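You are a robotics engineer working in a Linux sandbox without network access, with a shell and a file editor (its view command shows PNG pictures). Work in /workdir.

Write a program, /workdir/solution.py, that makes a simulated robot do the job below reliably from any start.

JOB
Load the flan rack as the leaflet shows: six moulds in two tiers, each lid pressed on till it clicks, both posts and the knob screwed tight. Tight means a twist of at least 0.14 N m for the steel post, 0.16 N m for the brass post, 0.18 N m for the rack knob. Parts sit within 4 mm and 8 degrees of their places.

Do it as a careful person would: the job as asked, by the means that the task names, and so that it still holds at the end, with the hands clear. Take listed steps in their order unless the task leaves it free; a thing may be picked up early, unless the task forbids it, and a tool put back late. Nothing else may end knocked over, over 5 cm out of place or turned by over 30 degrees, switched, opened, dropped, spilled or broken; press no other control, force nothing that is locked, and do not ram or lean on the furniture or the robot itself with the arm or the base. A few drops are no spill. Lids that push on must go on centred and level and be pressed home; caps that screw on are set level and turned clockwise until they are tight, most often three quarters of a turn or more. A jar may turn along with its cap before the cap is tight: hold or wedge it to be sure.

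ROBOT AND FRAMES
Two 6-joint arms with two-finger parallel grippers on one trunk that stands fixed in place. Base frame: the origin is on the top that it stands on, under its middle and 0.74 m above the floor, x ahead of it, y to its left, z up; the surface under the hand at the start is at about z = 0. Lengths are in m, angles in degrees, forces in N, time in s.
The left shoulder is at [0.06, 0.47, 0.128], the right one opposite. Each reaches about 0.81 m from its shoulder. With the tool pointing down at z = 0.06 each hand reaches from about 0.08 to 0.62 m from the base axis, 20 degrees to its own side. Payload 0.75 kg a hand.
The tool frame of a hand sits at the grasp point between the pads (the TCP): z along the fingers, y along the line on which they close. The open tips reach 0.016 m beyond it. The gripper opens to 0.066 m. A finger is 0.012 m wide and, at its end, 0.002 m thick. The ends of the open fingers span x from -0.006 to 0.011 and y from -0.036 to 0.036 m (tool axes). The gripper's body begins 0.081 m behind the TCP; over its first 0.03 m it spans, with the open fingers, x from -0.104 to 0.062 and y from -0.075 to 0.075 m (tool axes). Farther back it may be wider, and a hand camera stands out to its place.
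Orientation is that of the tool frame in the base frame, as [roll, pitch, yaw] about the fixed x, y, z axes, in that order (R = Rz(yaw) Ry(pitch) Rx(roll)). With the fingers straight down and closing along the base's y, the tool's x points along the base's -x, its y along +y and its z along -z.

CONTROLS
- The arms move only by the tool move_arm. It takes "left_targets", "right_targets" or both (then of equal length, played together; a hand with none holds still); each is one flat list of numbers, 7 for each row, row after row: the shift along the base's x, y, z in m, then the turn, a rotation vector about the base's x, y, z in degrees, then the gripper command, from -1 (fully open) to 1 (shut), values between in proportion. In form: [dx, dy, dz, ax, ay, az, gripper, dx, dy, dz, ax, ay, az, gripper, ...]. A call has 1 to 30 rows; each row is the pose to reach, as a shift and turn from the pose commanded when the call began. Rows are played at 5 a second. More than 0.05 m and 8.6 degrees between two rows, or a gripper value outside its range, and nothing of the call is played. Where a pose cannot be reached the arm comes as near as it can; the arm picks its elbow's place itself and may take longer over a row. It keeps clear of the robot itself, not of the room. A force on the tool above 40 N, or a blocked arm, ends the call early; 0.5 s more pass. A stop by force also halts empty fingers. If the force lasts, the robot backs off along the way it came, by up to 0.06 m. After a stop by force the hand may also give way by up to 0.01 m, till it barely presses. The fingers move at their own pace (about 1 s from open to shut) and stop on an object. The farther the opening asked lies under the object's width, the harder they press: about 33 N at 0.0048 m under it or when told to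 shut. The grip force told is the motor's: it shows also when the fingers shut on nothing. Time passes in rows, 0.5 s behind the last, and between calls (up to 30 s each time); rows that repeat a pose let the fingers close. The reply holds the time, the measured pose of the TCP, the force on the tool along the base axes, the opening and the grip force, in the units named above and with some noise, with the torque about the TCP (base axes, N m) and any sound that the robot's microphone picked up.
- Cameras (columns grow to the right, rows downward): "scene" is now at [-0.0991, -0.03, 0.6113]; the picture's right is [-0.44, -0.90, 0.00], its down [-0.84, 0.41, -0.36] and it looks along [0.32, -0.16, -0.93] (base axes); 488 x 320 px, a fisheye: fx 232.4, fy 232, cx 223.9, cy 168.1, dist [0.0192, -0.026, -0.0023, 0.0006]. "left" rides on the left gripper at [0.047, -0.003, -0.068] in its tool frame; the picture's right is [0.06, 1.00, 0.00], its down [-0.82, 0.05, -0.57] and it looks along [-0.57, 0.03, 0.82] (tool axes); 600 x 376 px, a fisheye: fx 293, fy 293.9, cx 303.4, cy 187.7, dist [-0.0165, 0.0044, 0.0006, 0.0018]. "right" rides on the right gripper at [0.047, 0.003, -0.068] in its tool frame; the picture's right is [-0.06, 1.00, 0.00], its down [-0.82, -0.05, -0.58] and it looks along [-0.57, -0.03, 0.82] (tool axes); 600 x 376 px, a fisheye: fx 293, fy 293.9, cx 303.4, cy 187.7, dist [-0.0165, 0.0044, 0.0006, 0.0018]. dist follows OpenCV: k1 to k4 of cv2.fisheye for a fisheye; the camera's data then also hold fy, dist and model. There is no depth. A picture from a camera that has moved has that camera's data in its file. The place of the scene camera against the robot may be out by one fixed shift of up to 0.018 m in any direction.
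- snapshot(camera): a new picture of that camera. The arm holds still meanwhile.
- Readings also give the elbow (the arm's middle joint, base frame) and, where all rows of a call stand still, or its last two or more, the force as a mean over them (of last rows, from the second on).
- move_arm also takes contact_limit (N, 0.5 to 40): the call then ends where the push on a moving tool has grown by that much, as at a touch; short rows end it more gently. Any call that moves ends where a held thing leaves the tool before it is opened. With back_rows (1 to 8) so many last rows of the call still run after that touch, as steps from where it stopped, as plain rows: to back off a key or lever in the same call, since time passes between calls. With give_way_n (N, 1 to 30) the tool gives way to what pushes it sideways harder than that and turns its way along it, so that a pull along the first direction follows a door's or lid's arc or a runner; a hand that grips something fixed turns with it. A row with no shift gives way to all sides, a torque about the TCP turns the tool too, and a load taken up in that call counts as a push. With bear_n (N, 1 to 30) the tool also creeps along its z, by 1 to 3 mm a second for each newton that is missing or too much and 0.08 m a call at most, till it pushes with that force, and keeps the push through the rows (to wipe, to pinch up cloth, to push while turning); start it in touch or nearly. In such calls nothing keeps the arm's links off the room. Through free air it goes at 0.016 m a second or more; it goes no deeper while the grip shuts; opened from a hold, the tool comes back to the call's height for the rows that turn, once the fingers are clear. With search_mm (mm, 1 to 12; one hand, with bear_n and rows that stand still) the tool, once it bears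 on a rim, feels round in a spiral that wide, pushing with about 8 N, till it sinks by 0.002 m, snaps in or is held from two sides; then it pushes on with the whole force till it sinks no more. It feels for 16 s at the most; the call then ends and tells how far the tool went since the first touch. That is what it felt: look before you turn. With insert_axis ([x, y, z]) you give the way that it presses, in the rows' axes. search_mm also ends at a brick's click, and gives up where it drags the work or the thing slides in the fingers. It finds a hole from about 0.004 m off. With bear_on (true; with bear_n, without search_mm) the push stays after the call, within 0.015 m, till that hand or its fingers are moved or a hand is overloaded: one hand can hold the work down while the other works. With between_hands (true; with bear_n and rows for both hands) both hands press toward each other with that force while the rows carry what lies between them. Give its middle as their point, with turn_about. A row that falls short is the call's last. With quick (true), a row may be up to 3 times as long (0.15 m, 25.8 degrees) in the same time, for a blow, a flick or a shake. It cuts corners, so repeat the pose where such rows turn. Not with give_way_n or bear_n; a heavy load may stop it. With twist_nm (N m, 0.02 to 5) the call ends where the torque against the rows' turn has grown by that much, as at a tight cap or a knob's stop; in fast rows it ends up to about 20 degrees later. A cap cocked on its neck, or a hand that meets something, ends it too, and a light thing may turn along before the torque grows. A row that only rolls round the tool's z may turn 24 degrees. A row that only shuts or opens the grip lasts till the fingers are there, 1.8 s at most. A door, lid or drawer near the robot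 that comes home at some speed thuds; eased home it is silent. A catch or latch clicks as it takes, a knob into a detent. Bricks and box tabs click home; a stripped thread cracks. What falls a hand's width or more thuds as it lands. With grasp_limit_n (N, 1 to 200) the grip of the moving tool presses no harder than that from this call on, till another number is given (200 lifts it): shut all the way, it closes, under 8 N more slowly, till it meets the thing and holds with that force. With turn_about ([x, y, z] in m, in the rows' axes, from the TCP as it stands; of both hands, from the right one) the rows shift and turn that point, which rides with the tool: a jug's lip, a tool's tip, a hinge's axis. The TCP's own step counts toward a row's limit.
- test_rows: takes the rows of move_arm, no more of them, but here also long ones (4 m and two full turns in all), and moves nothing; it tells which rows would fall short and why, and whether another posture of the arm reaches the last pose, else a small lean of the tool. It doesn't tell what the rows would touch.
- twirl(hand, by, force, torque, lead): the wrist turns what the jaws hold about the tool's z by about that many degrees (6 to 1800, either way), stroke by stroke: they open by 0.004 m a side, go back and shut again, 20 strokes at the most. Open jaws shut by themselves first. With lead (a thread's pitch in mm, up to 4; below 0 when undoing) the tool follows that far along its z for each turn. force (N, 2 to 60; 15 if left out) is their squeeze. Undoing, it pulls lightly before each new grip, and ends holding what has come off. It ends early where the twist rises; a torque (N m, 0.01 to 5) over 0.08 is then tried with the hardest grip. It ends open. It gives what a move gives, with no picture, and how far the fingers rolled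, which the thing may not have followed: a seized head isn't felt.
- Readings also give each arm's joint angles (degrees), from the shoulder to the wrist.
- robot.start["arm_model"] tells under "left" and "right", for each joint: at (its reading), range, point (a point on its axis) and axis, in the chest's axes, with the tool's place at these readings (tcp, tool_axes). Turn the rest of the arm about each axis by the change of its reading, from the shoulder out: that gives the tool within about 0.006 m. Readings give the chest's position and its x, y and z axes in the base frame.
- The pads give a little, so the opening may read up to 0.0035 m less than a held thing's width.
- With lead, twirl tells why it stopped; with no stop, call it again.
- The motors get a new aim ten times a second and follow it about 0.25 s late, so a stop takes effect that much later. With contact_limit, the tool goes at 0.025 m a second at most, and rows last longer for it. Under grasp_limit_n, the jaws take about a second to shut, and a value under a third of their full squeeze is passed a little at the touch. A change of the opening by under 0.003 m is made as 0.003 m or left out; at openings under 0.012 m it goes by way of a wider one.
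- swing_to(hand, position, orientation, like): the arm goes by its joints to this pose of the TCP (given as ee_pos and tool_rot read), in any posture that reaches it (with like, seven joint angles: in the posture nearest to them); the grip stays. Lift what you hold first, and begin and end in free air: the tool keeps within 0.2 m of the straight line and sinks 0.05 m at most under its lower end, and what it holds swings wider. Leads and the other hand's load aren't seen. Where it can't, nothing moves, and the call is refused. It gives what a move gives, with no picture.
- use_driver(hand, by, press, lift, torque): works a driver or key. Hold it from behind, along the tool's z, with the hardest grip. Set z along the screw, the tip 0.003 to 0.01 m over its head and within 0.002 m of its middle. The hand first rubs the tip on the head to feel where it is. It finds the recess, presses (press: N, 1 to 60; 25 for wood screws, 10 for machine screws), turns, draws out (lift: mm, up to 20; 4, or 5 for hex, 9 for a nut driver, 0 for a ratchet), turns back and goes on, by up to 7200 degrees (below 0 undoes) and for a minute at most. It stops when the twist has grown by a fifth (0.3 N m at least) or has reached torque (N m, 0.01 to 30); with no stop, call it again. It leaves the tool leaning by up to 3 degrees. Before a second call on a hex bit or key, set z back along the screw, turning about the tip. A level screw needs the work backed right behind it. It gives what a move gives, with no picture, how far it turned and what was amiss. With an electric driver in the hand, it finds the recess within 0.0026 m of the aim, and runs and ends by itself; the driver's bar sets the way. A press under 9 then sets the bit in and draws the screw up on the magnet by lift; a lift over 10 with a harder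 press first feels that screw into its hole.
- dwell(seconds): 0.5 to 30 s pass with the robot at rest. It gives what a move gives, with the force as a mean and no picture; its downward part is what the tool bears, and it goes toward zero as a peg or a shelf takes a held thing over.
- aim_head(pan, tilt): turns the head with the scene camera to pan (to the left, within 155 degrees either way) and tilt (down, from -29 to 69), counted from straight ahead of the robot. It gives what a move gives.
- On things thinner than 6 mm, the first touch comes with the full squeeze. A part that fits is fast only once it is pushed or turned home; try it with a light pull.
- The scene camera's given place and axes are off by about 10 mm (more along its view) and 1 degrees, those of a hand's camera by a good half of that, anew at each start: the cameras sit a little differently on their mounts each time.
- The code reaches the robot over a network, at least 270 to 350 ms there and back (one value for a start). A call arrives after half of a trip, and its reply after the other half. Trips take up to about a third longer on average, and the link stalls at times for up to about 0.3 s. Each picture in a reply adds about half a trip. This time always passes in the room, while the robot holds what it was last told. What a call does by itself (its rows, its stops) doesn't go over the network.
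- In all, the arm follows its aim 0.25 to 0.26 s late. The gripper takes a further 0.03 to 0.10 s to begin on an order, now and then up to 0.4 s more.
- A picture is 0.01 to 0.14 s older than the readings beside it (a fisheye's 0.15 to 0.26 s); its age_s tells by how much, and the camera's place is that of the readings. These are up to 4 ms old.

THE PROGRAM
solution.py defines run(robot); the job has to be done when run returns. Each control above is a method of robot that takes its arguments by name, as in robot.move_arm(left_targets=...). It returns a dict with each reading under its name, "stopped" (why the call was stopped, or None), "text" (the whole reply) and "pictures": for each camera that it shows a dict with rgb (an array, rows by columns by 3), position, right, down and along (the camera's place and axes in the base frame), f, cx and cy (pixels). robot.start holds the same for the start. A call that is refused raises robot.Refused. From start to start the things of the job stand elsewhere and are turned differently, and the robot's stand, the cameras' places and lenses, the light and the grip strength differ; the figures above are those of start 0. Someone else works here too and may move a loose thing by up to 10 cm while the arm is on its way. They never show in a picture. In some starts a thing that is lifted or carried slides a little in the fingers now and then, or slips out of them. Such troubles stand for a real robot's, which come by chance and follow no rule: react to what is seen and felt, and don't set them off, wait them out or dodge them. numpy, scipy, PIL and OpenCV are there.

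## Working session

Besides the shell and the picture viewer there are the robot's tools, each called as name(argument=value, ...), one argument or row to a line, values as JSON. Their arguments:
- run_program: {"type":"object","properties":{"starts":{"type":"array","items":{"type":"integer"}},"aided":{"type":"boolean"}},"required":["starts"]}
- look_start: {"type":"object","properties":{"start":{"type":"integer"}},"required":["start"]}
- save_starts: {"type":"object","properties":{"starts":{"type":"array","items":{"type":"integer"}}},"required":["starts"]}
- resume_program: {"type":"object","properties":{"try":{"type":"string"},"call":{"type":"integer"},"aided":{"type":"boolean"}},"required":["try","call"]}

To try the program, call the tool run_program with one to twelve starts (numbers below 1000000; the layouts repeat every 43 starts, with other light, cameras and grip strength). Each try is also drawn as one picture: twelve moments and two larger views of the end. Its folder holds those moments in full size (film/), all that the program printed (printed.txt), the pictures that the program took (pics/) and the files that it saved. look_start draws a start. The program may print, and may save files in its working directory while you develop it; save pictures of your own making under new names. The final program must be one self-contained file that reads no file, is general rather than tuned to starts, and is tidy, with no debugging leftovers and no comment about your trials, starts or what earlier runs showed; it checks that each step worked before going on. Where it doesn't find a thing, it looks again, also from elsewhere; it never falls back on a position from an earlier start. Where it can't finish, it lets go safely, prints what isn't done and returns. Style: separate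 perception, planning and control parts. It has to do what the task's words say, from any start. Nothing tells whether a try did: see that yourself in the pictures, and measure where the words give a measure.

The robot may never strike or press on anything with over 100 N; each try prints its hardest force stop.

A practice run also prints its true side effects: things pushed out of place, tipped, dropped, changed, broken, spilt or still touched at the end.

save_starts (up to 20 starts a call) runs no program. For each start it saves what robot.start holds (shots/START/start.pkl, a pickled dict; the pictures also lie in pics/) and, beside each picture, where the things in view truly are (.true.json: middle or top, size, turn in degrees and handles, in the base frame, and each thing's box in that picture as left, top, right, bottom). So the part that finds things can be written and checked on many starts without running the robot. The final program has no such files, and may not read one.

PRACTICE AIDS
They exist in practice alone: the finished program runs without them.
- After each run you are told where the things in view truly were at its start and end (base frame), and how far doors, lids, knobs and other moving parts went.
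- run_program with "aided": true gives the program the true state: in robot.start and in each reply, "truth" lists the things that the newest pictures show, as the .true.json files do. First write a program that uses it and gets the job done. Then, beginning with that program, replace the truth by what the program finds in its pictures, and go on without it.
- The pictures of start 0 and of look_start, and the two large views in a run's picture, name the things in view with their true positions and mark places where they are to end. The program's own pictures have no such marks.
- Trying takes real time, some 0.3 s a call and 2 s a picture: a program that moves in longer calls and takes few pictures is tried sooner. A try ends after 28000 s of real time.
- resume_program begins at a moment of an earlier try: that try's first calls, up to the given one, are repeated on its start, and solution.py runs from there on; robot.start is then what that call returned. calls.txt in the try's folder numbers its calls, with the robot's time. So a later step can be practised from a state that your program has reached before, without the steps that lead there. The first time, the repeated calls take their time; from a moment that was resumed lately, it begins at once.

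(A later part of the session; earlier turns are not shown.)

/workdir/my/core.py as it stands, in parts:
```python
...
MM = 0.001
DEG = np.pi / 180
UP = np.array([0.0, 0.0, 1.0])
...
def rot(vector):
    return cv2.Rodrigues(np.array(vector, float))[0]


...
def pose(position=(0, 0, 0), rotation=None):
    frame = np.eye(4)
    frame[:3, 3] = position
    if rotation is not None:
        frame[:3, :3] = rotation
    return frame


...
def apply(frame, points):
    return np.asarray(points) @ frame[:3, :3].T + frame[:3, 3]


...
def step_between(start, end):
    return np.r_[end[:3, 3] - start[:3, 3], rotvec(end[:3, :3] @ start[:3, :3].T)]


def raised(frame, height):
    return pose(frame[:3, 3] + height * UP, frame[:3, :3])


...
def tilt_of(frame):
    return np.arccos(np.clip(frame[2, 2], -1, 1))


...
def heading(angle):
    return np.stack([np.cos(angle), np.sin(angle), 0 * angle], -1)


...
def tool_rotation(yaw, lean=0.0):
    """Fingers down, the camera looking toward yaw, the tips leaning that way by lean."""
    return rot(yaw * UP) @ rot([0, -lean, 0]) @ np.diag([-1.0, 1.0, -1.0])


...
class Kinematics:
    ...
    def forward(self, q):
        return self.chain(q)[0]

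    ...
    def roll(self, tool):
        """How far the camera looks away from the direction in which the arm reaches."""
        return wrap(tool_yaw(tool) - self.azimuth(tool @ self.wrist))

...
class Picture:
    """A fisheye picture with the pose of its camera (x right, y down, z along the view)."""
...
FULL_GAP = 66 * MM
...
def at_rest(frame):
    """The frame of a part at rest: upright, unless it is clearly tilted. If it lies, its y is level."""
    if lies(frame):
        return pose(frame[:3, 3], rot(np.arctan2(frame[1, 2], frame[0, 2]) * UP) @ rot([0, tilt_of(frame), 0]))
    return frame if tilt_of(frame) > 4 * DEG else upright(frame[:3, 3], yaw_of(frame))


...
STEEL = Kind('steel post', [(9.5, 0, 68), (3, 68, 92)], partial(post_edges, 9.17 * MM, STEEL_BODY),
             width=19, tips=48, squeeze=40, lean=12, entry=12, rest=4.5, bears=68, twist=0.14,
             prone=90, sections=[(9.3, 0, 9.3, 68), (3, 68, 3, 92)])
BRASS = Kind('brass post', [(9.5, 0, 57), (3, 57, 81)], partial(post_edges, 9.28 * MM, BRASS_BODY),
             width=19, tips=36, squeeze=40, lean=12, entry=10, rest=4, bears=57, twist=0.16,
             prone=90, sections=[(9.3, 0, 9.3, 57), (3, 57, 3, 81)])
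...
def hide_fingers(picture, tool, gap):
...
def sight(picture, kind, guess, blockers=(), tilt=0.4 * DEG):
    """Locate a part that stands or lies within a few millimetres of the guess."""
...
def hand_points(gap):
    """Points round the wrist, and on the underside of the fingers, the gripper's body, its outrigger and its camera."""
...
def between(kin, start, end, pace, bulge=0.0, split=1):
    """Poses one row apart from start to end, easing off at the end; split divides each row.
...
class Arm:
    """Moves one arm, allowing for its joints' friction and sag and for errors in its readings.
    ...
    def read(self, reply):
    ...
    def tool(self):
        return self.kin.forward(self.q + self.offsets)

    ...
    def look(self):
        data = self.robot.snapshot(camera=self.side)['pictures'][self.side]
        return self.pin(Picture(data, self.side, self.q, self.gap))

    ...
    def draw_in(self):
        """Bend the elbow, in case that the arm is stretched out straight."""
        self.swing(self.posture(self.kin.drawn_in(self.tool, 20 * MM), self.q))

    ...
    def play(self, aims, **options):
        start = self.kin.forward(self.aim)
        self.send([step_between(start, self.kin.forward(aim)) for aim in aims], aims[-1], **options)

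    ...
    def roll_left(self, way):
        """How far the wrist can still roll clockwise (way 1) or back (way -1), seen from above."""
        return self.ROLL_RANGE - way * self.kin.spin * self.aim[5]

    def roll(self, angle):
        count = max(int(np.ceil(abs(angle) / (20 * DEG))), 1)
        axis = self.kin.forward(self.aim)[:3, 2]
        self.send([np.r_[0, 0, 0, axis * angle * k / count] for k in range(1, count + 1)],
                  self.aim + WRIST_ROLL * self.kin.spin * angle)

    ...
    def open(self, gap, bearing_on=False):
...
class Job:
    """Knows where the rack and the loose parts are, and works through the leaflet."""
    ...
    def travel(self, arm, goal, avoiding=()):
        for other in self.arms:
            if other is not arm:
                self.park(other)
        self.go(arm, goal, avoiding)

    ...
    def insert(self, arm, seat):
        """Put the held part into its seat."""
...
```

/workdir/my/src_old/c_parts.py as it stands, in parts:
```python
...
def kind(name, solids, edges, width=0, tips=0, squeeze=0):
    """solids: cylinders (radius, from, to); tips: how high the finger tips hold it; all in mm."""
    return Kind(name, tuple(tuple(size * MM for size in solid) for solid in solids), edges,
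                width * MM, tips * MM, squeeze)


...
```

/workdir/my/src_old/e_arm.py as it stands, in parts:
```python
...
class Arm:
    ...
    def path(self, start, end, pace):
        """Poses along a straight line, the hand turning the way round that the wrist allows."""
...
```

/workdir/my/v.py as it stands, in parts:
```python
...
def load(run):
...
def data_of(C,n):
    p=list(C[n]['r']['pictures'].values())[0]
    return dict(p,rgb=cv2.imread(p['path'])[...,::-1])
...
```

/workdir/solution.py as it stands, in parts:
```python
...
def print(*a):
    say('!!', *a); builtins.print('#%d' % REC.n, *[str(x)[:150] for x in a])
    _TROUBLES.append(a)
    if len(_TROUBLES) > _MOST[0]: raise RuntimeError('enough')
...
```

View /workdir/my/a.png

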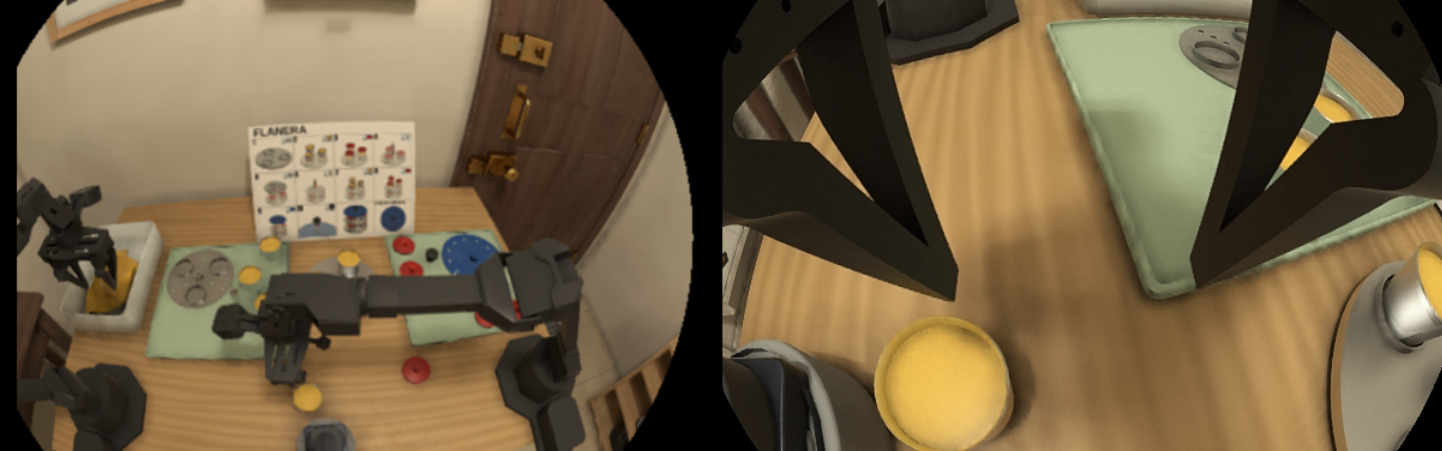

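```bash
cd /workdir && cp -r src my/src_029 && cat my/core.py > solution.py && cat >> solution.py <<'E'


def run(robot):
    arm = Arm(robot, 'right')
    start = arm.tool
    def ok(tool):
        over = raised(tool, max(0.4 - tool[2, 3], 0))
        rows = [np.r_[step_between(start, t)[:3], step_between(start, t)[3:] / DEG, -1] for t in (over, tool)]
        r = robot.test_rows(right_targets=np.ravel(rows).tolist())
        return r['text']
    shown = []
    def free(tool):
        t = ok(tool)
        key = t[:25]
        if key not in shown:
            shown.append(key); print('TEXT', t[:400])
        return 'body' not in t
    def bisect(f, bad, good):
        for _ in range(6):
            mid = (bad + good) / 2
            if free(f(mid)): good = mid
            else: bad = mid
        return good
    for xy in ((0, 0), (0.04, 0), (-0.04, 0)):
        print('over', xy, bisect(lambda z: pose([*xy, z], tool_rotation(90 * DEG)), 0.05, 0.37))
    for az in (0, -45, -90):
        for yaw, lean in ((0, 0), (90, 0), (180, 0), (180, 16), (135, 16), (90, 16)):
            f = lambda r: pose(r * heading(az * DEG) + 0.038 * UP, tool_rotation((az + yaw) * DEG, lean * DEG))
            if abs(arm.kin.roll(f(0.1))) > 150 * DEG: continue
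            r = bisect(f, 0.04, 0.2)
            P = apply(f(r), hand_points(FULL_GAP)); d = np.hypot(*P[:, :2].T)
            print('az', az, 'yaw', yaw, 'lean', lean, 'r %.0f nearest %.0f at z %.0f' % (r / MM, d.min() / MM, P[d.argmin(), 2] / MM))
E
python -c "import ast;ast.parse(open('solution.py').read())"
```

```text
(no output)
```

run_program(
  starts=[49],
  aided=true,
)

```text
start 49: the program ran to its end; ended at 46 s after 120 calls; force stops 0; side effects: none; picture: runs/030_start49/film.png
truly, at the start (base frame, m): flan rack base middle [0.351, -0.064, 0.013], turned -172.0 degrees; flan mould middle [0.233, 0.34, 0.027], turned -90.0 degrees; flan mould middle [0.233, 0.25, 0.027], turned -90.0 degrees; flan mould middle [0.233, 0.16, 0.027], turned -90.0 degrees; flan mould middle [0.298, 0.1, 0.027], turned -90.0 degrees; flan mould middle [0.376, 0.143, 0.027], turned 71.0 degrees; flan mould middle [0.468, 0.1, 0.027], turned -90.0 degrees; rack shelf middle [0.406, 0.282, 0.013], turned -90.0 degrees; rack cover middle [0.406, -0.422, 0.013], turned -90.0 degrees; mould lid middle [0.233, -0.48, 0.017], turned -90.0 degrees; mould lid middle [0.233, -0.39, 0.017], turned -90.0 degrees; mould lid middle [0.136, -0.194, 0.011], turned -147.0 degrees; mould lid middle [0.298, -0.24, 0.017], turned -90.0 degrees; mould lid middle [0.384, -0.24, 0.017], turned -90.0 degrees; mould lid middle [0.468, -0.24, 0.017], turned -90.0 degrees; steel post middle [0.312, 0.168, 0.052], turned -90.0 degrees
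truly, at the end (base frame, m): flan rack base middle [0.351, -0.064, 0.013], turned -172.0 degrees; flan mould middle [0.233, 0.34, 0.027], turned -90.0 degrees; flan mould middle [0.233, 0.25, 0.027], turned -90.0 degrees; flan mould middle [0.233, 0.16, 0.027], turned -90.0 degrees; flan mould middle [0.298, 0.1, 0.027], turned -90.0 degrees; flan mould middle [0.376, 0.143, 0.027], turned 71.0 degrees; flan mould middle [0.468, 0.1, 0.027], turned -90.0 degrees; rack shelf middle [0.406, 0.282, 0.013], turned -90.0 degrees; rack cover middle [0.406, -0.422, 0.013], turned -90.0 degrees; mould lid middle [0.233, -0.48, 0.017], turned -90.0 degrees; mould lid middle [0.233, -0.39, 0.017], turned -90.0 degrees; mould lid middle [0.136, -0.194, 0.011], turned -147.0 degrees; mould lid middle [0.298, -0.24, 0.017], turned -90.0 degrees; mould lid middle [0.384, -0.24, 0.017], turned -90.0 degrees; mould lid middle [0.468, -0.24, 0.017], turned -90.0 degrees; steel post middle [0.312, 0.168, 0.052], turned -90.0 degrees
TEXT right hand would fall short: row 1, 2 (row 1: joint 5 at its end (1 is at the shoulder); short by 0.135 m and 29.0 degrees; no clear posture reaches the last pose from here)
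over (0, 0) 0.05500000000000001
over (0.04, 0) 0.05500000000000001
over (-0.04, 0) 0.05500000000000001
az 0 yaw 0 lean 0 r 42 nearest 2 at z 168
az 0 yaw 90 lean 0 r 42 nearest 1 at z 38
az 0 yaw 180 lean 0 r 42 nearest 2 at z 168
az 0 yaw 180 lean 16 r 42 nearest 2 at z 150
az 0 yaw 135 lean 16 r 42 nearest 6 at z 146
az 0 yaw 90 lean 16 r 42 nearest 1 at z 38
az -45 yaw 0 lean 0 r 42 nearest 2 at z 168
az -45 yaw 90 lean 0 r 42 nearest 1 at z 38
az -45 yaw 180 lean 0 r 42 nearest 2 at z 168
TEXT every row is in reach
az -45 yaw 180 lean 16 r 42 nearest 2 at z 150
az -45 yaw 135 lean 16 r 82 nearest 23 at z 153
az -45 yaw 90 lean 16 r 95 nearest 18 at z 119
az -90 yaw 90 lean 0 r 42 nearest 1 at z 38
az -90 yaw 180 lean 0 r 42 nearest 2 at z 168
az -90 yaw 180 lean 16 r 90 nearest 10 at z 160
az -90 yaw 135 lean 16 r 82 nearest 23 at z 153
az -90 yaw 90 lean 16 r 42 nearest 1 at z 38
```

```bash
cd /workdir && cat my/core.py > solution.py && cat >> solution.py <<'E'


def run(robot):
    job = Job(robot)
    for a in job.arms: a.draw_in()
    arm = job.arms[1]
    job.travel(arm, pose([0.17, -0.12, 0.24], tool_rotation(60 * DEG)))
    start = arm.kin.forward(arm.aim)
    why = ['']
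    def free(tool):
        over = raised(tool, max(0.24 - tool[2, 3], 0))
        way = list(between(arm.kin, start, over, 0.04)[1:][::-3][::-1]) + [tool]
        rows = [np.r_[step_between(start, t)[:3], step_between(start, t)[3:] / DEG, -1] for t in way]
        t = robot.test_rows(right_targets=np.ravel(rows).tolist())['text']
        if 'every row' in t: return True
        why[0] = t[28:100]
        return False
    def bisect(f, bad, good):
        why[0] = ''
        for _ in range(6):
            mid = (bad + good) / 2
            if free(f(mid)): good = mid
            else: bad = mid
        return good
    for xy in ((0, 0.033), (0.035, 0), (0, -0.033)):
        print('over', xy, '%.3f' % bisect(lambda z: pose([*xy, z], tool_rotation(0 if xy[1] else 90 * DEG)), 0.05, 0.24), why[0])
    for az in (0, -45, -90):
        for yaw, lean in ((0, 0), (45, 0), (90, 0), (135, 0), (180, 0), (0, 16), (90, 16)):
            f = lambda r: pose(r * heading(az * DEG) + 0.038 * UP, tool_rotation((az + yaw) * DEG, lean * DEG))
            if abs(arm.kin.roll(f(0.1))) > 150 * DEG: continue
            r = bisect(f, 0.04, 0.2)
            P = apply(f(r), hand_points(FULL_GAP)); d = np.hypot(*P[:, :2].T)
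            print('az', az, 'yaw', yaw, 'lean', lean, 'r %.0f' % (r / MM), [int(d[P[:, 2] < z].min() / MM) for z in (0.08, 0.11, 0.125, 0.14, 0.16, 0.3)], why[0][-50:])
E
python -c "import ast;ast.parse(open('solution.py').read())"
```

```text
(no output)
```

run_program(
  starts=[49],
  aided=true,
)

```text
start 49: the program ran to its end; ended at 62 s after 136 calls; force stops 0; side effects: none; picture: runs/031_start49/film.png
truly, at the start (base frame, m): flan rack base middle [0.351, -0.064, 0.013], turned -172.0 degrees; flan mould middle [0.233, 0.34, 0.027], turned -90.0 degrees; flan mould middle [0.233, 0.25, 0.027], turned -90.0 degrees; flan mould middle [0.233, 0.16, 0.027], turned -90.0 degrees; flan mould middle [0.298, 0.1, 0.027], turned -90.0 degrees; flan mould middle [0.376, 0.143, 0.027], turned 71.0 degrees; flan mould middle [0.468, 0.1, 0.027], turned -90.0 degrees; rack shelf middle [0.406, 0.282, 0.013], turned -90.0 degrees; rack cover middle [0.406, -0.422, 0.013], turned -90.0 degrees; mould lid middle [0.233, -0.48, 0.017], turned -90.0 degrees; mould lid middle [0.233, -0.39, 0.017], turned -90.0 degrees; mould lid middle [0.136, -0.194, 0.011], turned -147.0 degrees; mould lid middle [0.298, -0.24, 0.017], turned -90.0 degrees; mould lid middle [0.384, -0.24, 0.017], turned -90.0 degrees; mould lid middle [0.468, -0.24, 0.017], turned -90.0 degrees; steel post middle [0.312, 0.168, 0.052], turned -90.0 degrees
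truly, at the end (base frame, m): flan rack base middle [0.351, -0.064, 0.013], turned -172.0 degrees; flan mould middle [0.233, 0.34, 0.027], turned -90.0 degrees; flan mould middle [0.233, 0.25, 0.027], turned -90.0 degrees; flan mould middle [0.233, 0.16, 0.027], turned -90.0 degrees; flan mould middle [0.298, 0.1, 0.027], turned -90.0 degrees; flan mould middle [0.376, 0.143, 0.027], turned 71.0 degrees; flan mould middle [0.468, 0.1, 0.027], turned -90.0 degrees; rack shelf middle [0.406, 0.282, 0.013], turned -90.0 degrees; rack cover middle [0.406, -0.422, 0.013], turned -90.0 degrees; mould lid middle [0.233, -0.48, 0.017], turned -90.0 degrees; mould lid middle [0.233, -0.39, 0.017], turned -90.0 degrees; mould lid middle [0.136, -0.194, 0.011], turned -147.0 degrees; mould lid middle [0.298, -0.24, 0.017], turned -90.0 degrees; mould lid middle [0.384, -0.24, 0.017], turned -90.0 degrees; mould lid middle [0.468, -0.24, 0.017], turned -90.0 degrees; steel post middle [0.312, 0.168, 0.052], turned -90.0 degrees
over (0, 0.033) 0.201  row 5 (row 5: the arm would meet the robot's body; short by 0.005 m and
over (0.035, 0) 0.198  row 4 (row 4: the arm would meet the robot's body; short by 0.006 m and
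over (0, -0.033) 0.201  row 5 (row 5: the arm would meet the robot's body; short by 0.005 m and
az 0 yaw 0 lean 0 r 75 [67, 12, 12, 12, 12, 12]  would meet the robot's body; short by 0.004 m and
az 0 yaw 45 lean 0 r 92 [46, 41, 25, 25, 25, 25]  would meet the robot's body; short by 0.005 m and
az 0 yaw 90 lean 0 r 100 [39, 25, 21, 21, 21, 21]  would meet the robot's body; short by 0.006 m and
az 0 yaw 135 lean 0 r 85 [38, 30, 20, 20, 20, 20]  would meet the robot's body; short by 0.004 m and
az 0 yaw 180 lean 0 r 115 [101, 91, 75, 5, 5, 5]  would meet the robot's body; short by 0.005 m and
az 0 yaw 0 lean 16 r 102 [24, 24, 24, 24, 24, 6]  would meet the robot's body; short by 0.004 m and
az 0 yaw 90 lean 16 r 100 [39, 29, 22, 22, 22, 22]  would meet the robot's body; short by 0.008 m and
az -45 yaw 0 lean 0 r 78 [69, 14, 14, 14, 14, 14]  would meet the robot's body; short by 0.008 m and
az -45 yaw 45 lean 0 r 90 [44, 39, 23, 23, 23, 23]  would meet the robot's body; short by 0.006 m and
az -45 yaw 90 lean 0 r 100 [39, 25, 21, 21, 21, 21]  would meet the robot's body; short by 0.005 m and
az -45 yaw 135 lean 0 r 87 [40, 31, 21, 21, 21, 21]  would meet the robot's body; short by 0.006 m and
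az -45 yaw 180 lean 0 r 118 [103, 94, 77, 7, 7, 7]  would meet the robot's body; short by 0.01 m and 
az -45 yaw 0 lean 16 r 113 [34, 34, 34, 34, 34, 16]  would meet the robot's body; short by 0.004 m and
az -45 yaw 90 lean 16 r 100 [39, 29, 22, 22, 22, 22]  would meet the robot's body; short by 0.006 m and
az -90 yaw 45 lean 0 r 92 [46, 41, 25, 25, 25, 25]  would meet the robot's body; short by 0.004 m and
az -90 yaw 90 lean 0 r 98 [37, 23, 19, 19, 19, 19]  would meet the robot's body; short by 0.006 m and
az -90 yaw 135 lean 0 r 87 [40, 31, 21, 21, 21, 21]  would meet the robot's body; short by 0.122 m and
az -90 yaw 180 lean 0 r 135 [119, 110, 95, 25, 25, 25]  would meet the robot's body; short by 0.009 m and
az -90 yaw 90 lean 16 r 98 [37, 26, 20, 20, 20, 20]  would meet the robot's body; short by 0.098 m and
```

```bash
cd /workdir && grep -H "search_fallen .* post" runs/0*/trace.txt | awk '{split($1,a,"/"); print a[2], $6, $8}' | awk '$3>0.4{printf "%s:%s(%s) ", $1,$2,$3}'; echo; cat > my/prop.py <<'E'
import sys,glob,time; sys.path.insert(0,'/workdir/my')
from v import *
import core
from core import *
np.set_printoptions(precision=1,suppress=True,linewidth=200,sign=' ')
for run in sorted(glob.glob('/workdir/runs/0[12]*_start*')):
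    run=run.split('/')[-1]
    try: T=open('/workdir/runs/%s/trace.txt'%run).read()
    except OSError: continue
    if 'search_fallen steel' not in T and 'search_fallen brass' not in T: continue
    L,C=load(run)
    for f in L:
        if f['kind']=='fit' and f['name'].startswith('search_fallen') and 'post' in f['name'] and f['fit'][1]>.4 and 'tool' in f and f['shot'] in C:
            n=f['shot']; kind=STEEL if 'steel' in f['name'] else BRASS
            p=Picture(data_of(C,n),*f['hand']); p.pose=f['cam']; hide_fingers(p,f['tool'],p.gap)
            base=at_rest(f['fit'][0]); eye=p.pose[:3,3]; mid=apply(base,kind.height/2*UP); s=''
            for a in (-16,-8,0,8,16):
                turn=base[:3,:3]@rot([0,90*DEG+a*DEG-tilt_of(base),0]); z=f['guess'][2,3]*0+9.3*MM+abs(np.sin(a*DEG))*(30*MM if a>0 else 44*MM)
                m=mid+(eye-mid)*(z-mid[2])/(eye[2]-mid[2]); g=pose(m-turn[:,2]*kind.height/2,turn)
                x=sight(p,kind,g,f['blockers'][0] if f['blockers'] else (),2*DEG)
                s+=' %3.0f/%.2f/%2.0f'%(tilt_of(x.pose)/DEG,x.support,apply(x.pose,kind.height/2*UP)[2]/MM)
            t=[t for t in C[n]['r'].get('truth',[]) if t['name']==kind.name]
            print(run,n,kind.name[:2],'%.0f %.2f |'%(tilt_of(base)/DEG,f['fit'][1]),s,'| true',t and (t[0]['tilt'],t[0]['centre'][2]))
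E
python my/prop.py
```

```text
019_start10:154(0.52) 019_start10:157(0.54) 019_start10:179(0.57) 019_start10:181(0.45) 019_start10:378(0.48) 019_start11:235(0.63) 019_start11:461(0.42) 019_start11:595(0.85) 019_start11:639(0.47) 020_start11:229(0.46) 020_start11:231(0.49) 020_start11:566(0.44) 020_start12:156(0.67) 020_start12:159(0.75) 029_start46:316(0.53) 029_start46:319(0.62) 029_start46:364(0.48) 029_start46:367(0.44) 029_start46:415(0.49) 029_start46:418(0.49) 
019_start10 154 st 97 0.52 |   74/0.26/25  83/0.42/12  91/0.37/10  99/0.41/ 8 107/0.37/11 | true (90, 0.016)
019_start10 157 st 91 0.54 |   74/0.53/27  83/0.30/11  90/0.31/ 5  97/0.32/10 107/0.53/11 | true (90, 0.016)
019_start10 179 st 94 0.57 |   74/0.27/24  83/0.50/13  90/0.53/ 7  98/0.46/ 7 107/0.39/14 | true (85, 0.013)
019_start10 181 st 94 0.45 |   73/0.53/20  81/0.54/17  92/0.38/ 3  98/0.33/ 7 107/0.33/10 | true (85, 0.013)
019_start10 378 st 91 0.48 |   75/0.18/15  84/0.36/ 9  91/0.44/ 3  97/0.34/ 9 106/0.24/13 | true (0, 0.046)
019_start11 235 st 96 0.63 |   75/0.35/21  82/0.36/11  90/0.33/13  97/0.42/19 106/0.36/20 | true (90, 0.016)
019_start11 461 st 94 0.42 |   74/0.39/15  84/0.51/ 6  90/0.31/12  99/0.37/ 6 108/0.30/ 9 | true (90, 0.016)
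019_start11 595 st 89 0.85 |   75/0.36/14  84/0.55/ 8  90/0.39/11  98/0.38/ 9 106/0.40/13 | true (90, 0.016)
019_start11 639 st 96 0.47 |   74/0.19/17  83/0.19/11  91/0.21/ 4  98/0.26/12 105/0.19/18 | true (90, 0.016)
020_start11 229 st 92 0.46 |   73/0.58/18  81/0.59/18  89/0.51/14  97/0.48/19 107/0.33/15 | true (90, 0.016)
020_start11 231 st 89 0.49 |   78/0.48/13  82/0.50/11  92/0.50/ 0  95/0.45/13 103/0.54/18 | true (90, 0.016)
020_start11 566 br 95 0.44 |   74/0.26/18  83/0.39/11  90/0.41/ 5  99/0.41/ 8 106/0.19/13 | true []
020_start12 156 st 92 0.67 |   75/0.38/23  82/0.48/17  91/0.68/14  97/0.69/11 105/0.24/15 | true (90, 0.016)
020_start12 159 st 88 0.75 |   73/0.44/17  83/0.51/17  88/0.73/16  99/0.58/11 107/0.51/12 | true (90, 0.016)
029_start46 316 st 84 0.53 |   75/0.56/21  79/0.53/16  89/0.42/ 6  97/0.75/21 106/0.74/20 | true (106, 0.015)
029_start46 319 st 94 0.62 |   76/0.47/21  83/0.53/17  88/0.55/15  98/0.57/15 109/0.79/14 | true (106, 0.015)
029_start46 364 st 88 0.48 |   74/0.50/19  80/0.43/14  88/0.44/ 9  97/0.48/12 104/0.57/18 | true (106, 0.015)
029_start46 367 st 92 0.44 |   73/0.36/20  82/0.43/14  91/0.42/14  97/0.52/ 8 105/0.52/20 | true (106, 0.015)
029_start46 415 st 85 0.49 |   75/0.55/20  80/0.55/16  91/0.47/ 5  97/0.67/22 104/0.70/18 | true (106, 0.015)
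029_start46 418 st 91 0.49 |   75/0.39/22  83/0.47/16  90/0.52/14  98/0.52/15 109/0.80/14 | true (106, 0.015)
```

```bash
cd /workdir; for r in runs/*; do if grep -q "dwell" $r/calls.txt 2>/dev/null; then echo $r; fi; done; sed -n '/^def run/,$p' runs/024*/solution.py | tail -50; head -c 1200 runs/024*/printed.txt
```

```text
runs/005_start1
        REC.n = RESUME[1]; init = Job.__init__
        def resumed(job, robot):
            init(job, robot); _restore(job, _U(gzip.open('/workdir/runs/%s/state_%d.pkl' % RESUME)).load())
        Job.__init__ = resumed
    try: _job(REC)
    except Exception: say(traceback.format_exc()); builtins.print(traceback.format_exc()[-600:])
    finally:
        say('end t %.0f cpu %.0f' % (REC.t, time.process_time())); LOGF.close(); TRACE.close()


def _swing_test(arm, tag, joint, step, cycles):
    ups, downs = [], []
    def go(way, keep):
        arm.play([arm.aim + np.eye(6)[joint] * way * step * DEG])
        r = REC.last; tool, J = arm.kin.chain(arm.q)
        tau = J.T @ np.r_[r[arm.side + '_contact_force'], r[arm.side + '_wrist_torque']]
        if keep is not None: keep.append(tau[joint])
    for _ in range(2): go(-1, None)
    for _ in range(cycles):
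        for _ in range(4): go(1, ups)
        for _ in range(4): go(-1, downs)
    for _ in range(2): go(1, None)
    builtins.print(tag, 'j', joint, 'mean %.4f half %.4f se %.4f gap %.1f' % ((np.mean(ups) + np.mean(downs)) / 2, (np.mean(ups) - np.mean(downs)) / 2, np.sqrt(np.var(ups) + np.var(downs)) / 2 / np.sqrt(len(ups)), arm.gap / MM))
def _work(job):
    JOB.append(job); arm = job.arms[0]; shelf = next(t for t in job.loose if t.kind is SHELF)
    job.park(job.arms[1])
    up = pose([0.3, 0.33, 0.33], tool_rotation(0)); flat = pose([0.5, 0.33, 0.42], tool_rotation(0, 75 * DEG))
    def tests(tag, rolls):
        arm.move(up); _swing_test(arm, tag + ' upright', 5, 3, 12)
        arm.move(flat, 15 * MM); _swing_test(arm, tag + ' flat', 5, 3, 20); arm.look(); _swing_test(arm, tag + ' flat', 5, 3, 20); _swing_test(arm, tag + ' flat', 4, 2, 12); arm.look()
        for r in rolls:
            arm.roll(r * DEG); _swing_test(arm, tag + ' flat rolled %d' % r, 5, 3, 12); arm.roll(-r * DEG)
        arm.move(up, 15 * MM)
    plans = []
    for c in ring_centres(0):
        for way in (1, -1):
            yaw = yaw_of(shelf.pose) + np.arctan2(c[1], c[0]) + way * 90 * DEG
            R = tool_rotation(yaw); tool = pose(apply(shelf.pose, c + 2.5 * MM * UP) - R @ TIP, R)
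            plans.append((pose_costs(arm.kin, tool[None], hand_points(FULL_GAP), job.obstacles(shelf), 0.05)[0], tool, c, way))
    _, tool, c, way = min(plans, key=lambda p: p[0])
    arm.aim_fingers(FULL_GAP)
    job.go(arm, viewpoint(arm.kin, shelf, tool, job.obstacles())); old = shelf.pose; job.refind(arm, shelf, 30 * MM)
    dy = wrap(yaw_of(shelf.pose) - yaw_of(old), 120 * DEG); shelf.pose = upright(shelf.position, yaw_of(old) + dy)
    tool = shelf.pose @ inverse(old) @ tool
    job.go(arm, raised(tool, 0.025)); arm.move(raised(tool, 0.01), 5 * MM); arm.settle(tool); arm.move(raised(tool, -2 * MM), 3 * MM, touching=True)
    arm.shut(60); builtins.print('gap', arm.gap); arm.look()
    arm.move(raised(arm.tool, 0.16), 10 * MM); arm.look()
    tests('shelf', ())
    arm.move(raised(tool, 0.16)); arm.move(raised(tool, 0.001), 8 * MM); arm.open(FULL_GAP); arm.move(raised(arm.tool, 0.16))
Job.work = _work
gap 0.0532
shelf upright j 5 mean 0.0043 half -0.0998 se 0.0025 gap 53.2
shelf flat j 5 mean -0.1610 half -0.1001 se 0.0045 gap 53.2
shelf flat j 5 mean -0.1677 half -0.0975 se 0.0044 gap 53.2
shelf flat j 4 mean 0.3495 half -0.1088 se 0.0389 gap 53.2
#619 Not done: put on a mould, put on a mould, put on a mould, put on a lid, put on a lid, put on a lid, put on a steel post, put on a shelf, put on a bras
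```

```bash
cd /workdir && cat > my/noise.py <<'E'
import sys; sys.path.insert(0,'/workdir/my')
from v import *
np.set_printoptions(precision=3,suppress=True,linewidth=200)
L,C=load('029_start45'); D={}
for n in range(2,max(C)):
    a,b=C[n-1].get('r'),C[n].get('r')
    if not a or not b: continue
    c=C[n]; moved='left' if 'left_targets' in c['kw'] else 'right' if 'right_targets' in c['kw'] else None
    for s in ('left','right'):
        if s!=moved and s+'_wrist_torque' in b and s+'_wrist_torque' in a and a[s+'_joint angles']==b[s+'_joint angles']:
            D.setdefault((C[n-1]['name'],c['name']),[]).append(np.r_[np.array(a[s+'_wrist_torque'])-b[s+'_wrist_torque'],np.array(a[s+'_contact_force'])-b[s+'_contact_force']])
for k,v in D.items(): print(k,len(v),np.std(v,axis=0)/2**.5)
n=[n for n in C if C[n]['name']=='move_arm' and 'grasp_limit_n' in C[n]['kw']][0]; print(C[n]['r']['text'][:1500]); print(C[n]['r'].keys())
E
python my/noise.py
```

```text
('swing_to', 'swing_to') 1 [0. 0. 0. 0. 0. 0.]
('move_arm', 'move_arm') 649 [0.02  0.02  0.021 0.501 0.49  0.493]
t: 185.7
left_ee_pos: [0.2356, 0.1648, 0.0456]
left_tool_rot: [178.7, 10.4, 118.4]
left_contact_force: [0.2, -2.0, 0.0]
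left_mean force: [0.02, 0.08, -0.84]
left_wrist_torque: [0.15, -0.01, 0.05]
left_finger_gap: 0.0512
left_grip_force: 15.3
left_joint angles: [60.7, 3.5, 0.0, 123.9, -1.7, 42.3, 0.3]
left_elbow: [0.0979, 0.4019, 0.424]
right_ee_pos: [0.2208, -0.369, 0.2448]
right_tool_rot: [179.2, 0.8, -179.8]
right_contact_force: [-0.1, -0.3, -0.5]
right_mean force: [-0.47, -0.7, -0.98]
right_wrist_torque: [0.08, -0.02, 0.04]
right_finger_gap: 0.066
right_grip_force: 0.0
right_joint angles: [31.7, -32.8, 0.0, 116.6, 0.3, 95.1, 31.5]
right_elbow: [-0.0359, -0.529, 0.4122]
left joints allow a turn about the tool's z of: [170.0, -170.0]
chest position: [0.0, -0.0002, 0.1278]
chest axes: [[1.0, 0.0, 0.0], [0.0, 1.0, 0.0], [0.0, 0.0, 1.0]]
head pan, tilt: [-24.8, 68.8]
dict_keys(['stopped', 'text', 't', 'left_ee_pos', 'left_tool_rot', 'left_contact_force', 'left_mean force', 'left_wrist_torque', 'left_finger_gap', 'left_grip_force', 'left_joint angles', 'left_elbow', 'right_ee_pos', 'right_tool_rot', 'right_contact_force', 'right_mean force', 'right_wrist_torque', 'right_finger_gap', 'right_grip_force', 'right_joint angles', 'right_elbow', "left joints allow a turn about the tool's z of", 'chest position', 'chest axes', 'head pan, tilt', 'truth', 'pictures'])
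```

```bash
cd /workdir && cat > my/lag.py <<'E'
"""Twist readings against the roll joint's lag, over runs of pure rolls."""
import sys,glob; sys.path.insert(0,'/workdir/my')
from v import *
from scipy.spatial.transform import Rotation as Ro
np.set_printoptions(precision=2,suppress=True,linewidth=220)
def strokes(run):
    L,C=load(run); cur=[]; out=[]
    for n in sorted(C):
        c=C[n]; s='left' if 'left_targets' in c['kw'] else 'right' if 'right_targets' in c['kw'] else None
        rows=np.reshape(c['kw'][s+'_targets'],(-1,7)) if s else None
        if s and c.get('r') and not np.any(rows[:,:3]) and np.any(rows[-1,3:6]) and rows[-1,6]>.99:
            r=c['r']; z=Ro.from_euler('xyz',r[s+'_tool_rot'],degrees=True).as_matrix()[:,2]
            cur.append((n,rows[-1,3:6]@z,r[s+'_joint angles'][6],-np.dot(r[s+'_wrist_torque'],z),r[s+'_finger_gap'],C[n-1]['r'].get(s+'_joint angles',[0]*7)[6]))
        elif cur: out.append(np.array(cur)); cur=[]
    return out
if __name__=='__main__':
  for run in sys.argv[1:]:
    X=[];Y=[]; S=strokes(run)
    for a in S:
        lag=np.cumsum(a[:,1])-np.abs(a[:,2]-a[0,5]); X+=list(lag-lag.mean()); Y+=list(a[:,3]-a[:,3].mean())
        if len(sys.argv)==2: print('%d gap %.0f'%(a[0,0],a[0,4]*1e3),' '.join('%.0f:%.2f/%.0f'%(x[1],l,x[3]*100) for x,l in zip(a,lag)))
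    X,Y=np.array(X),np.array(Y); k=X@Y/(X@X); print(run,len(X),'k per deg %.3f resid %.4f'%(k,np.sqrt(((Y-k*X)**2).sum()/(len(X)-len(S)-1))))
E
python my/lag.py 029_start44; python my/lag.py 029_start45 029_start52 029_start55 025_start43 025_start48 025_start50 025_start54 025_start59 025_start61 022_start17
```

```text
295 gap 18 60:0.98/14 60:0.46/11 60:0.54/10 60:0.81/17 60:0.79/15 24:0.21/14
309 gap 18 60:0.37/12 60:0.75/9 60:0.52/12 60:0.29/10 60:0.87/16 23:0.53/18
324 gap 18 20:0.49/13 20:0.49/15 20:0.68/13 20:0.58/14 20:0.37/16 20:0.47/11 20:0.56/12 20:0.36/12 20:0.05/9 20:0.15/11 20:0.35/9 20:0.24/9 20:0.23/15 20:0.23/14 20:0.42/14 20:0.32/14 4:0.35/16
351 gap 18 20:0.79/7 20:0.49/11 20:0.48/13 20:0.57/16 20:0.46/15 20:0.25/12 20:0.24/10 20:0.42/17 20:0.31/13 20:0.20/12 20:0.39/18 20:0.48/12 20:0.38/12 20:0.67/12 20:0.66/22 4:0.46/28 4:0.26/29 4:0.26/28 4:0.56/30 4:0.95/35 4:0.85/37
382 gap 18 10:0.70/22 4:0.70/32 4:1.10/37 2:0.60/36 1:0.79/37
470 gap 18 20:0.89/12 20:0.68/9 20:1.07/16 20:0.96/14 20:0.76/12 20:1.15/18 20:1.15/14 20:0.84/13 20:0.74/12 20:0.73/14 20:0.83/13 20:1.12/12 20:0.51/10 20:0.51/17 20:0.79/13 20:0.58/14 4:0.48/16
501 gap 18 20:1.19/12 20:1.08/13 20:0.97/13 20:0.95/16 20:0.64/12 20:0.63/13 20:0.61/11 20:0.70/14 20:0.79/14 20:0.38/15 20:0.56/13 20:0.65/13 20:0.74/10 20:0.63/9 20:0.62/12 20:0.50/9 4:0.13/11
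529 gap 18 20:0.99/15 20:0.98/13 20:0.97/15 20:1.06/16 20:0.75/12 20:0.84/14 20:0.83/14 20:0.62/13 20:0.81/13 20:0.60/13 20:0.59/13 20:0.68/10 20:0.57/12 20:0.66/14 20:0.65/9 20:0.34/14 4:0.48/13
560 gap 18 20:0.99/12 20:0.97/12 20:0.96/15 20:0.85/9 20:1.04/10 20:0.63/13 20:0.92/15 20:0.71/13 20:1.00/14 20:0.78/13 20:0.97/17 20:0.46/13 20:0.55/14 20:0.73/9 20:0.62/13 20:0.81/34 1:0.61/31 1:0.70/34 1:0.70/37
1032 gap 32 60:0.76/15 60:0.70/14 60:0.63/13 60:0.78/14 60:0.45/15 25:0.85/16
1047 gap 32 60:0.97/12 60:1.03/13 60:0.79/14 60:0.65/12 60:0.62/13 24:0.66/16
1062 gap 32 60:0.98/9 60:0.95/14 60:0.73/16 60:0.70/14 60:0.58/14 24:0.39/13
1077 gap 32 20:0.59/14 20:1.18/16 20:0.97/14 20:0.96/12 20:0.65/15 20:0.94/11 20:0.83/14 20:0.82/15 20:0.71/11 20:0.80/14 20:0.69/15 20:0.68/14 20:0.87/14 20:0.76/16 20:0.75/13 20:0.64/15 4:0.44/16
1104 gap 32 20:0.89/15 20:1.08/14 20:0.87/11 20:1.16/14 20:0.85/12 20:0.74/14 20:0.73/16 20:0.82/11 20:0.91/17 20:0.80/15 20:0.79/15 20:0.78/14 20:0.77/18 20:0.56/13 20:0.75/12 20:0.74/16 4:0.44/13
1129 gap 32 20:0.59/17 20:0.58/13 20:0.97/12 20:0.96/12 20:0.74/17 20:0.73/16 20:0.52/13 20:0.50/16 20:0.79/14 20:0.37/13 20:0.76/14 20:0.65/13 20:0.74/15 20:0.73/19 20:0.82/13 20:0.91/14 3:0.28/14
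1156 gap 32 20:1.09/16 20:0.89/16 20:1.08/18 20:1.37/29 4:1.17/32 4:1.15/35 1:1.15/34 1:1.15/29 2:1.31/33 3:1.06/37
1174 gap 32 4:1.30/39 1:1.10/38 1:1.20/45
029_start44 207 k per deg 0.029 resid 0.0486
029_start45 194 k per deg -0.000 resid 0.0379
029_start52 201 k per deg 0.039 resid 0.0451
029_start55 193 k per deg 0.109 resid 0.0497
025_start43 175 k per deg 0.053 resid 0.0388
025_start48 152 k per deg 0.085 resid 0.0560
025_start50 163 k per deg 0.054 resid 0.0454
025_start54 186 k per deg 0.019 resid 0.0471
025_start59 154 k per deg 0.060 resid 0.0426
025_start61 157 k per deg -0.009 resid 0.0547
022_start17 171 k per deg 0.083 resid 0.0473
```

```bash
cd /workdir && cat my/build.sh; grep "=== .*tighten" runs/029_start44/trace.txt runs/029_start45/trace.txt; cat > dev/exp_twist.py <<'E'


_wind = Arm.wind
def _yaws():
    return ' '.join('%s %s' % (t['name'].split()[-1 if 'rack' in t['name'] else 0], t['yaw']) for t in REC.truth if t['name'] in ('steel post', 'brass post', 'rack shelf', 'rack cover', 'rack knob', 'flan rack base'))
class _Done(Exception): pass
def _probe(s, goal, stride):
    stride = min(stride, 10 * DEG) if stride < 30 * DEG else stride
    while True:
        step = min(stride, s.roll_left(1))
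        if step < 0.9 * DEG: return []
        s.roll(step)
        if s.twist - np.mean(s.idle_twists) > 0.07: break
        s.idle_twists.append(s.twist)
    idle = np.mean(s.idle_twists); builtins.print('idle %.3f n %d left %.0f' % (idle, len(s.idle_twists), s.roll_left(1) / DEG))
    for k in range(20):
        t = [s.twist]
        for _ in range(7):
            s.play([s.aim]); t.append(s.twist)
        s.look(); t = np.array(t) - idle
        builtins.print(2 * k, '%.0f %.0f =%.1f' % (t[:4].mean() * 100, t[4:].mean() * 100, t.mean() * 100), re.sub('[a-z]+ ', '', _yaws()) if k else _yaws())
        if t.mean() > 0.27 or s.roll_left(1) < 2 * DEG: break
        s.roll(2 * DEG)
    s.open(FULL_GAP); s.look(); builtins.print('open', _yaws())
    raise RuntimeError('done')
Arm.wind = _probe
E
```

```text
# usage: build.sh [RUN CALL | final]
cd /workdir; cat src/[a-g]_*.py > my/core.py
if [ "$1" = final ]; then cp my/core.py solution.py
else ( cat my/core.py; if [ -n "$1" ]; then echo "RESUME = ('$1', $2)"; else echo "RESUME = None"; fi; cat dev/harness.py ) > solution.py; fi
python -c "import ast;ast.parse(open('solution.py').read())"
runs/029_start44/trace.txt:#281 === t 550 cpu 40 tighten the steel post 11
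runs/029_start44/trace.txt:#457 === t 819 cpu 48 tighten the brass post 9
runs/029_start44/trace.txt:#1016 === t 1767 cpu 82 tighten the knob 1
runs/029_start45/trace.txt:#277 === t 533 cpu 39 tighten the steel post 11
runs/029_start45/trace.txt:#447 === t 800 cpu 47 tighten the brass post 9
runs/029_start45/trace.txt:#854 === t 1463 cpu 64 tighten the knob 1
```

```bash
cd /workdir && sed -i 's/builtins.print(/say("PROBE", /' dev/exp_twist.py && sh my/build.sh 029_start44 1016 && cat dev/exp_twist.py >> solution.py && python -c "import ast;ast.parse(open('solution.py').read())"; sed -n '1014,1019p' runs/029_start44/calls.txt | cut -c1-100
```

```text
1014 1765.5 s move_arm
1015 1766.9 s move_arm
1016 1767.2 s snapshot
1017 1773.9 s move_arm
1018 1775.3 s move_arm
1019 1776.5 s move_arm
```

resume_program(
  try="029_start44",
  call=1016,
  aided=true,
)

```text
start 44: the program ran to its end; ended at 2185 s after 377 calls; force stops 0; side effects: none; picture: runs/032_start44/film.png
truly, at the start (base frame, m): flan rack base middle [0.325, -0.072, 0.013], turned -98.0 degrees; flan mould middle [0.15, 0.274, 0.021], turned -119.0 degrees; flan mould middle [0.233, 0.25, 0.027], turned -90.0 degrees; flan mould middle [0.215, 0.149, 0.027], turned 97.0 degrees; flan mould middle [0.298, 0.1, 0.027], turned -90.0 degrees; flan mould middle [0.384, 0.1, 0.027], turned -90.0 degrees; flan mould middle [0.468, 0.1, 0.027], turned -90.0 degrees; rack shelf middle [0.406, 0.282, 0.013], turned -90.0 degrees; rack cover middle [0.406, -0.422, 0.013], turned -90.0 degrees; mould lid middle [0.233, -0.48, 0.017], turned -90.0 degrees; mould lid middle [0.233, -0.39, 0.017], turned -90.0 degrees; mould lid middle [0.118, -0.235, 0.011], turned 148.0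 degrees; mould lid middle [0.298, -0.24, 0.017], turned -90.0 degrees; mould lid middle [0.384, -0.24, 0.017], turned -90.0 degrees; mould lid middle [0.468, -0.24, 0.017], turned -90.0 degrees; steel post middle [0.312, 0.168, 0.052], turned -90.0 degrees
truly, at the end (base frame, m): flan rack base middle [0.325, -0.073, 0.013], turned -98.0 degrees; flan mould middle [0.338, -0.128, 0.106], turned -135.0 degrees; flan mould middle [0.346, -0.125, 0.035], turned -146.0 degrees; flan mould middle [0.364, -0.034, 0.106], turned 72.0 degrees; flan mould middle [0.269, -0.065, 0.035], turned -99.0 degrees; flan mould middle [0.359, -0.029, 0.035], turned -99.0 degrees; flan mould middle [0.271, -0.058, 0.106], turned 179.0 degrees; rack shelf middle [0.324, -0.073, 0.089], turned -106.0 degrees; rack cover middle [0.324, -0.073, 0.16], turned -55.0 degrees; mould lid middle [0.269, -0.065, 0.062], turned -59.0 degrees; mould lid middle [0.338, -0.128, 0.132], turned -59.0 degrees; mould lid middle [0.271, -0.058, 0.132], turned -69.0 degrees; steel post middle [0.325, -0.073, 0.06], turned -97.0 degrees; rack knob middle [0.325, -0.073, 0.181], turned -95.0 degrees; yellow t-shirt middle [0.391, 0.518, 0.037], its own corners (two of the hem, then the upper outer ends) [[0.388, 0.522, 0.029], [0.397, 0.513, 0.006], [0.413, 0.587, 0.006], [0.402, 0.438, 0.026]], the middle of its top edge [0.453, 0.522, 0.01], 21% lying open; flan rack leaflet middle [0.616, -0.057, 0.133], turned -90.0 degrees
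 line 2206, in run
    job.work()
    ~~~~~~~~^^
  File "solution.py", line 2290, in outer
    r = inner(self, *a, **kw)
  File "solution.py", line 2190, in work
    self.step()
    ~~~~~~~~~^^
  File "solution.py", line 2290, in outer
    r = inner(self, *a, **kw)
  File "solution.py", line 2176, in step
    self.tighten()
    ~~~~~~~~~~~~^^
  File "solution.py", line 2137, in tighten
    earlier, twists = twists, arm.wind(goal, stride * DEG)
                              ~~~~~~~~^^^^^^^^^^^^^^^^^^^^
  File "solution.py", line 2408, in _probe
    raise RuntimeError('done')
RuntimeError: done
```

```bash
cd /workdir; grep PROBE runs/032_start44/trace.txt | cut -c1-160
```

```text
#1210 PROBE idle 0.132 n 280 left 254
#1218 PROBE 0 6 2 =4.2 base -98.0 shelf -97.0 cover -31.0 steel -91.0
#1227 PROBE 2 6 2 =4.0 -98.0 -97.0 -31.0 -91.0
#1236 PROBE 4 8 4 =5.8 -98.0 -97.0 -32.0 -91.0
#1245 PROBE 6 7 0 =3.9 -98.0 -97.0 -33.0 -91.0
#1254 PROBE 8 7 3 =4.8 -98.0 -97.0 -35.0 -91.0
#1263 PROBE 10 9 2 =5.4 -98.0 -97.0 -36.0 -91.0
#1272 PROBE 12 10 4 =6.6 -98.0 -97.0 -37.0 -91.0
#1281 PROBE 14 9 4 =6.7 -98.0 -97.0 -39.0 -91.0
#1290 PROBE 16 11 4 =7.8 -98.0 -98.0 -40.0 -91.0
#1299 PROBE 18 10 4 =6.9 -98.0 -98.0 -41.0 -91.0
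#1308 PROBE 20 11 4 =7.5 -98.0 -98.0 -42.0 -91.0
#1317 PROBE 22 12 4 =8.0 -98.0 -100.0 -44.0 -93.0
#1326 PROBE 24 10 4 =7.1 -98.0 -101.0 -46.0 -94.0
#1335 PROBE 26 12 6 =9.1 -98.0 -103.0 -48.0 -95.0
#1344 PROBE 28 9 4 =6.3 -98.0 -104.0 -49.0 -96.0
#1353 PROBE 30 14 6 =9.9 -98.0 -105.0 -51.0 -97.0
#1362 PROBE 32 12 5 =8.5 -98.0 -105.0 -52.0 -97.0
#1371 PROBE 34 15 8 =11.2 -98.0 -105.0 -53.0 -97.0
#1380 PROBE 36 16 6 =10.8 -98.0 -105.0 -54.0 -97.0
#1389 PROBE 38 17 6 =11.7 -98.0 -106.0 -55.0 -97.0
#1393 PROBE open base -98.0 shelf -106.0 cover -55.0 steel -97.0
```

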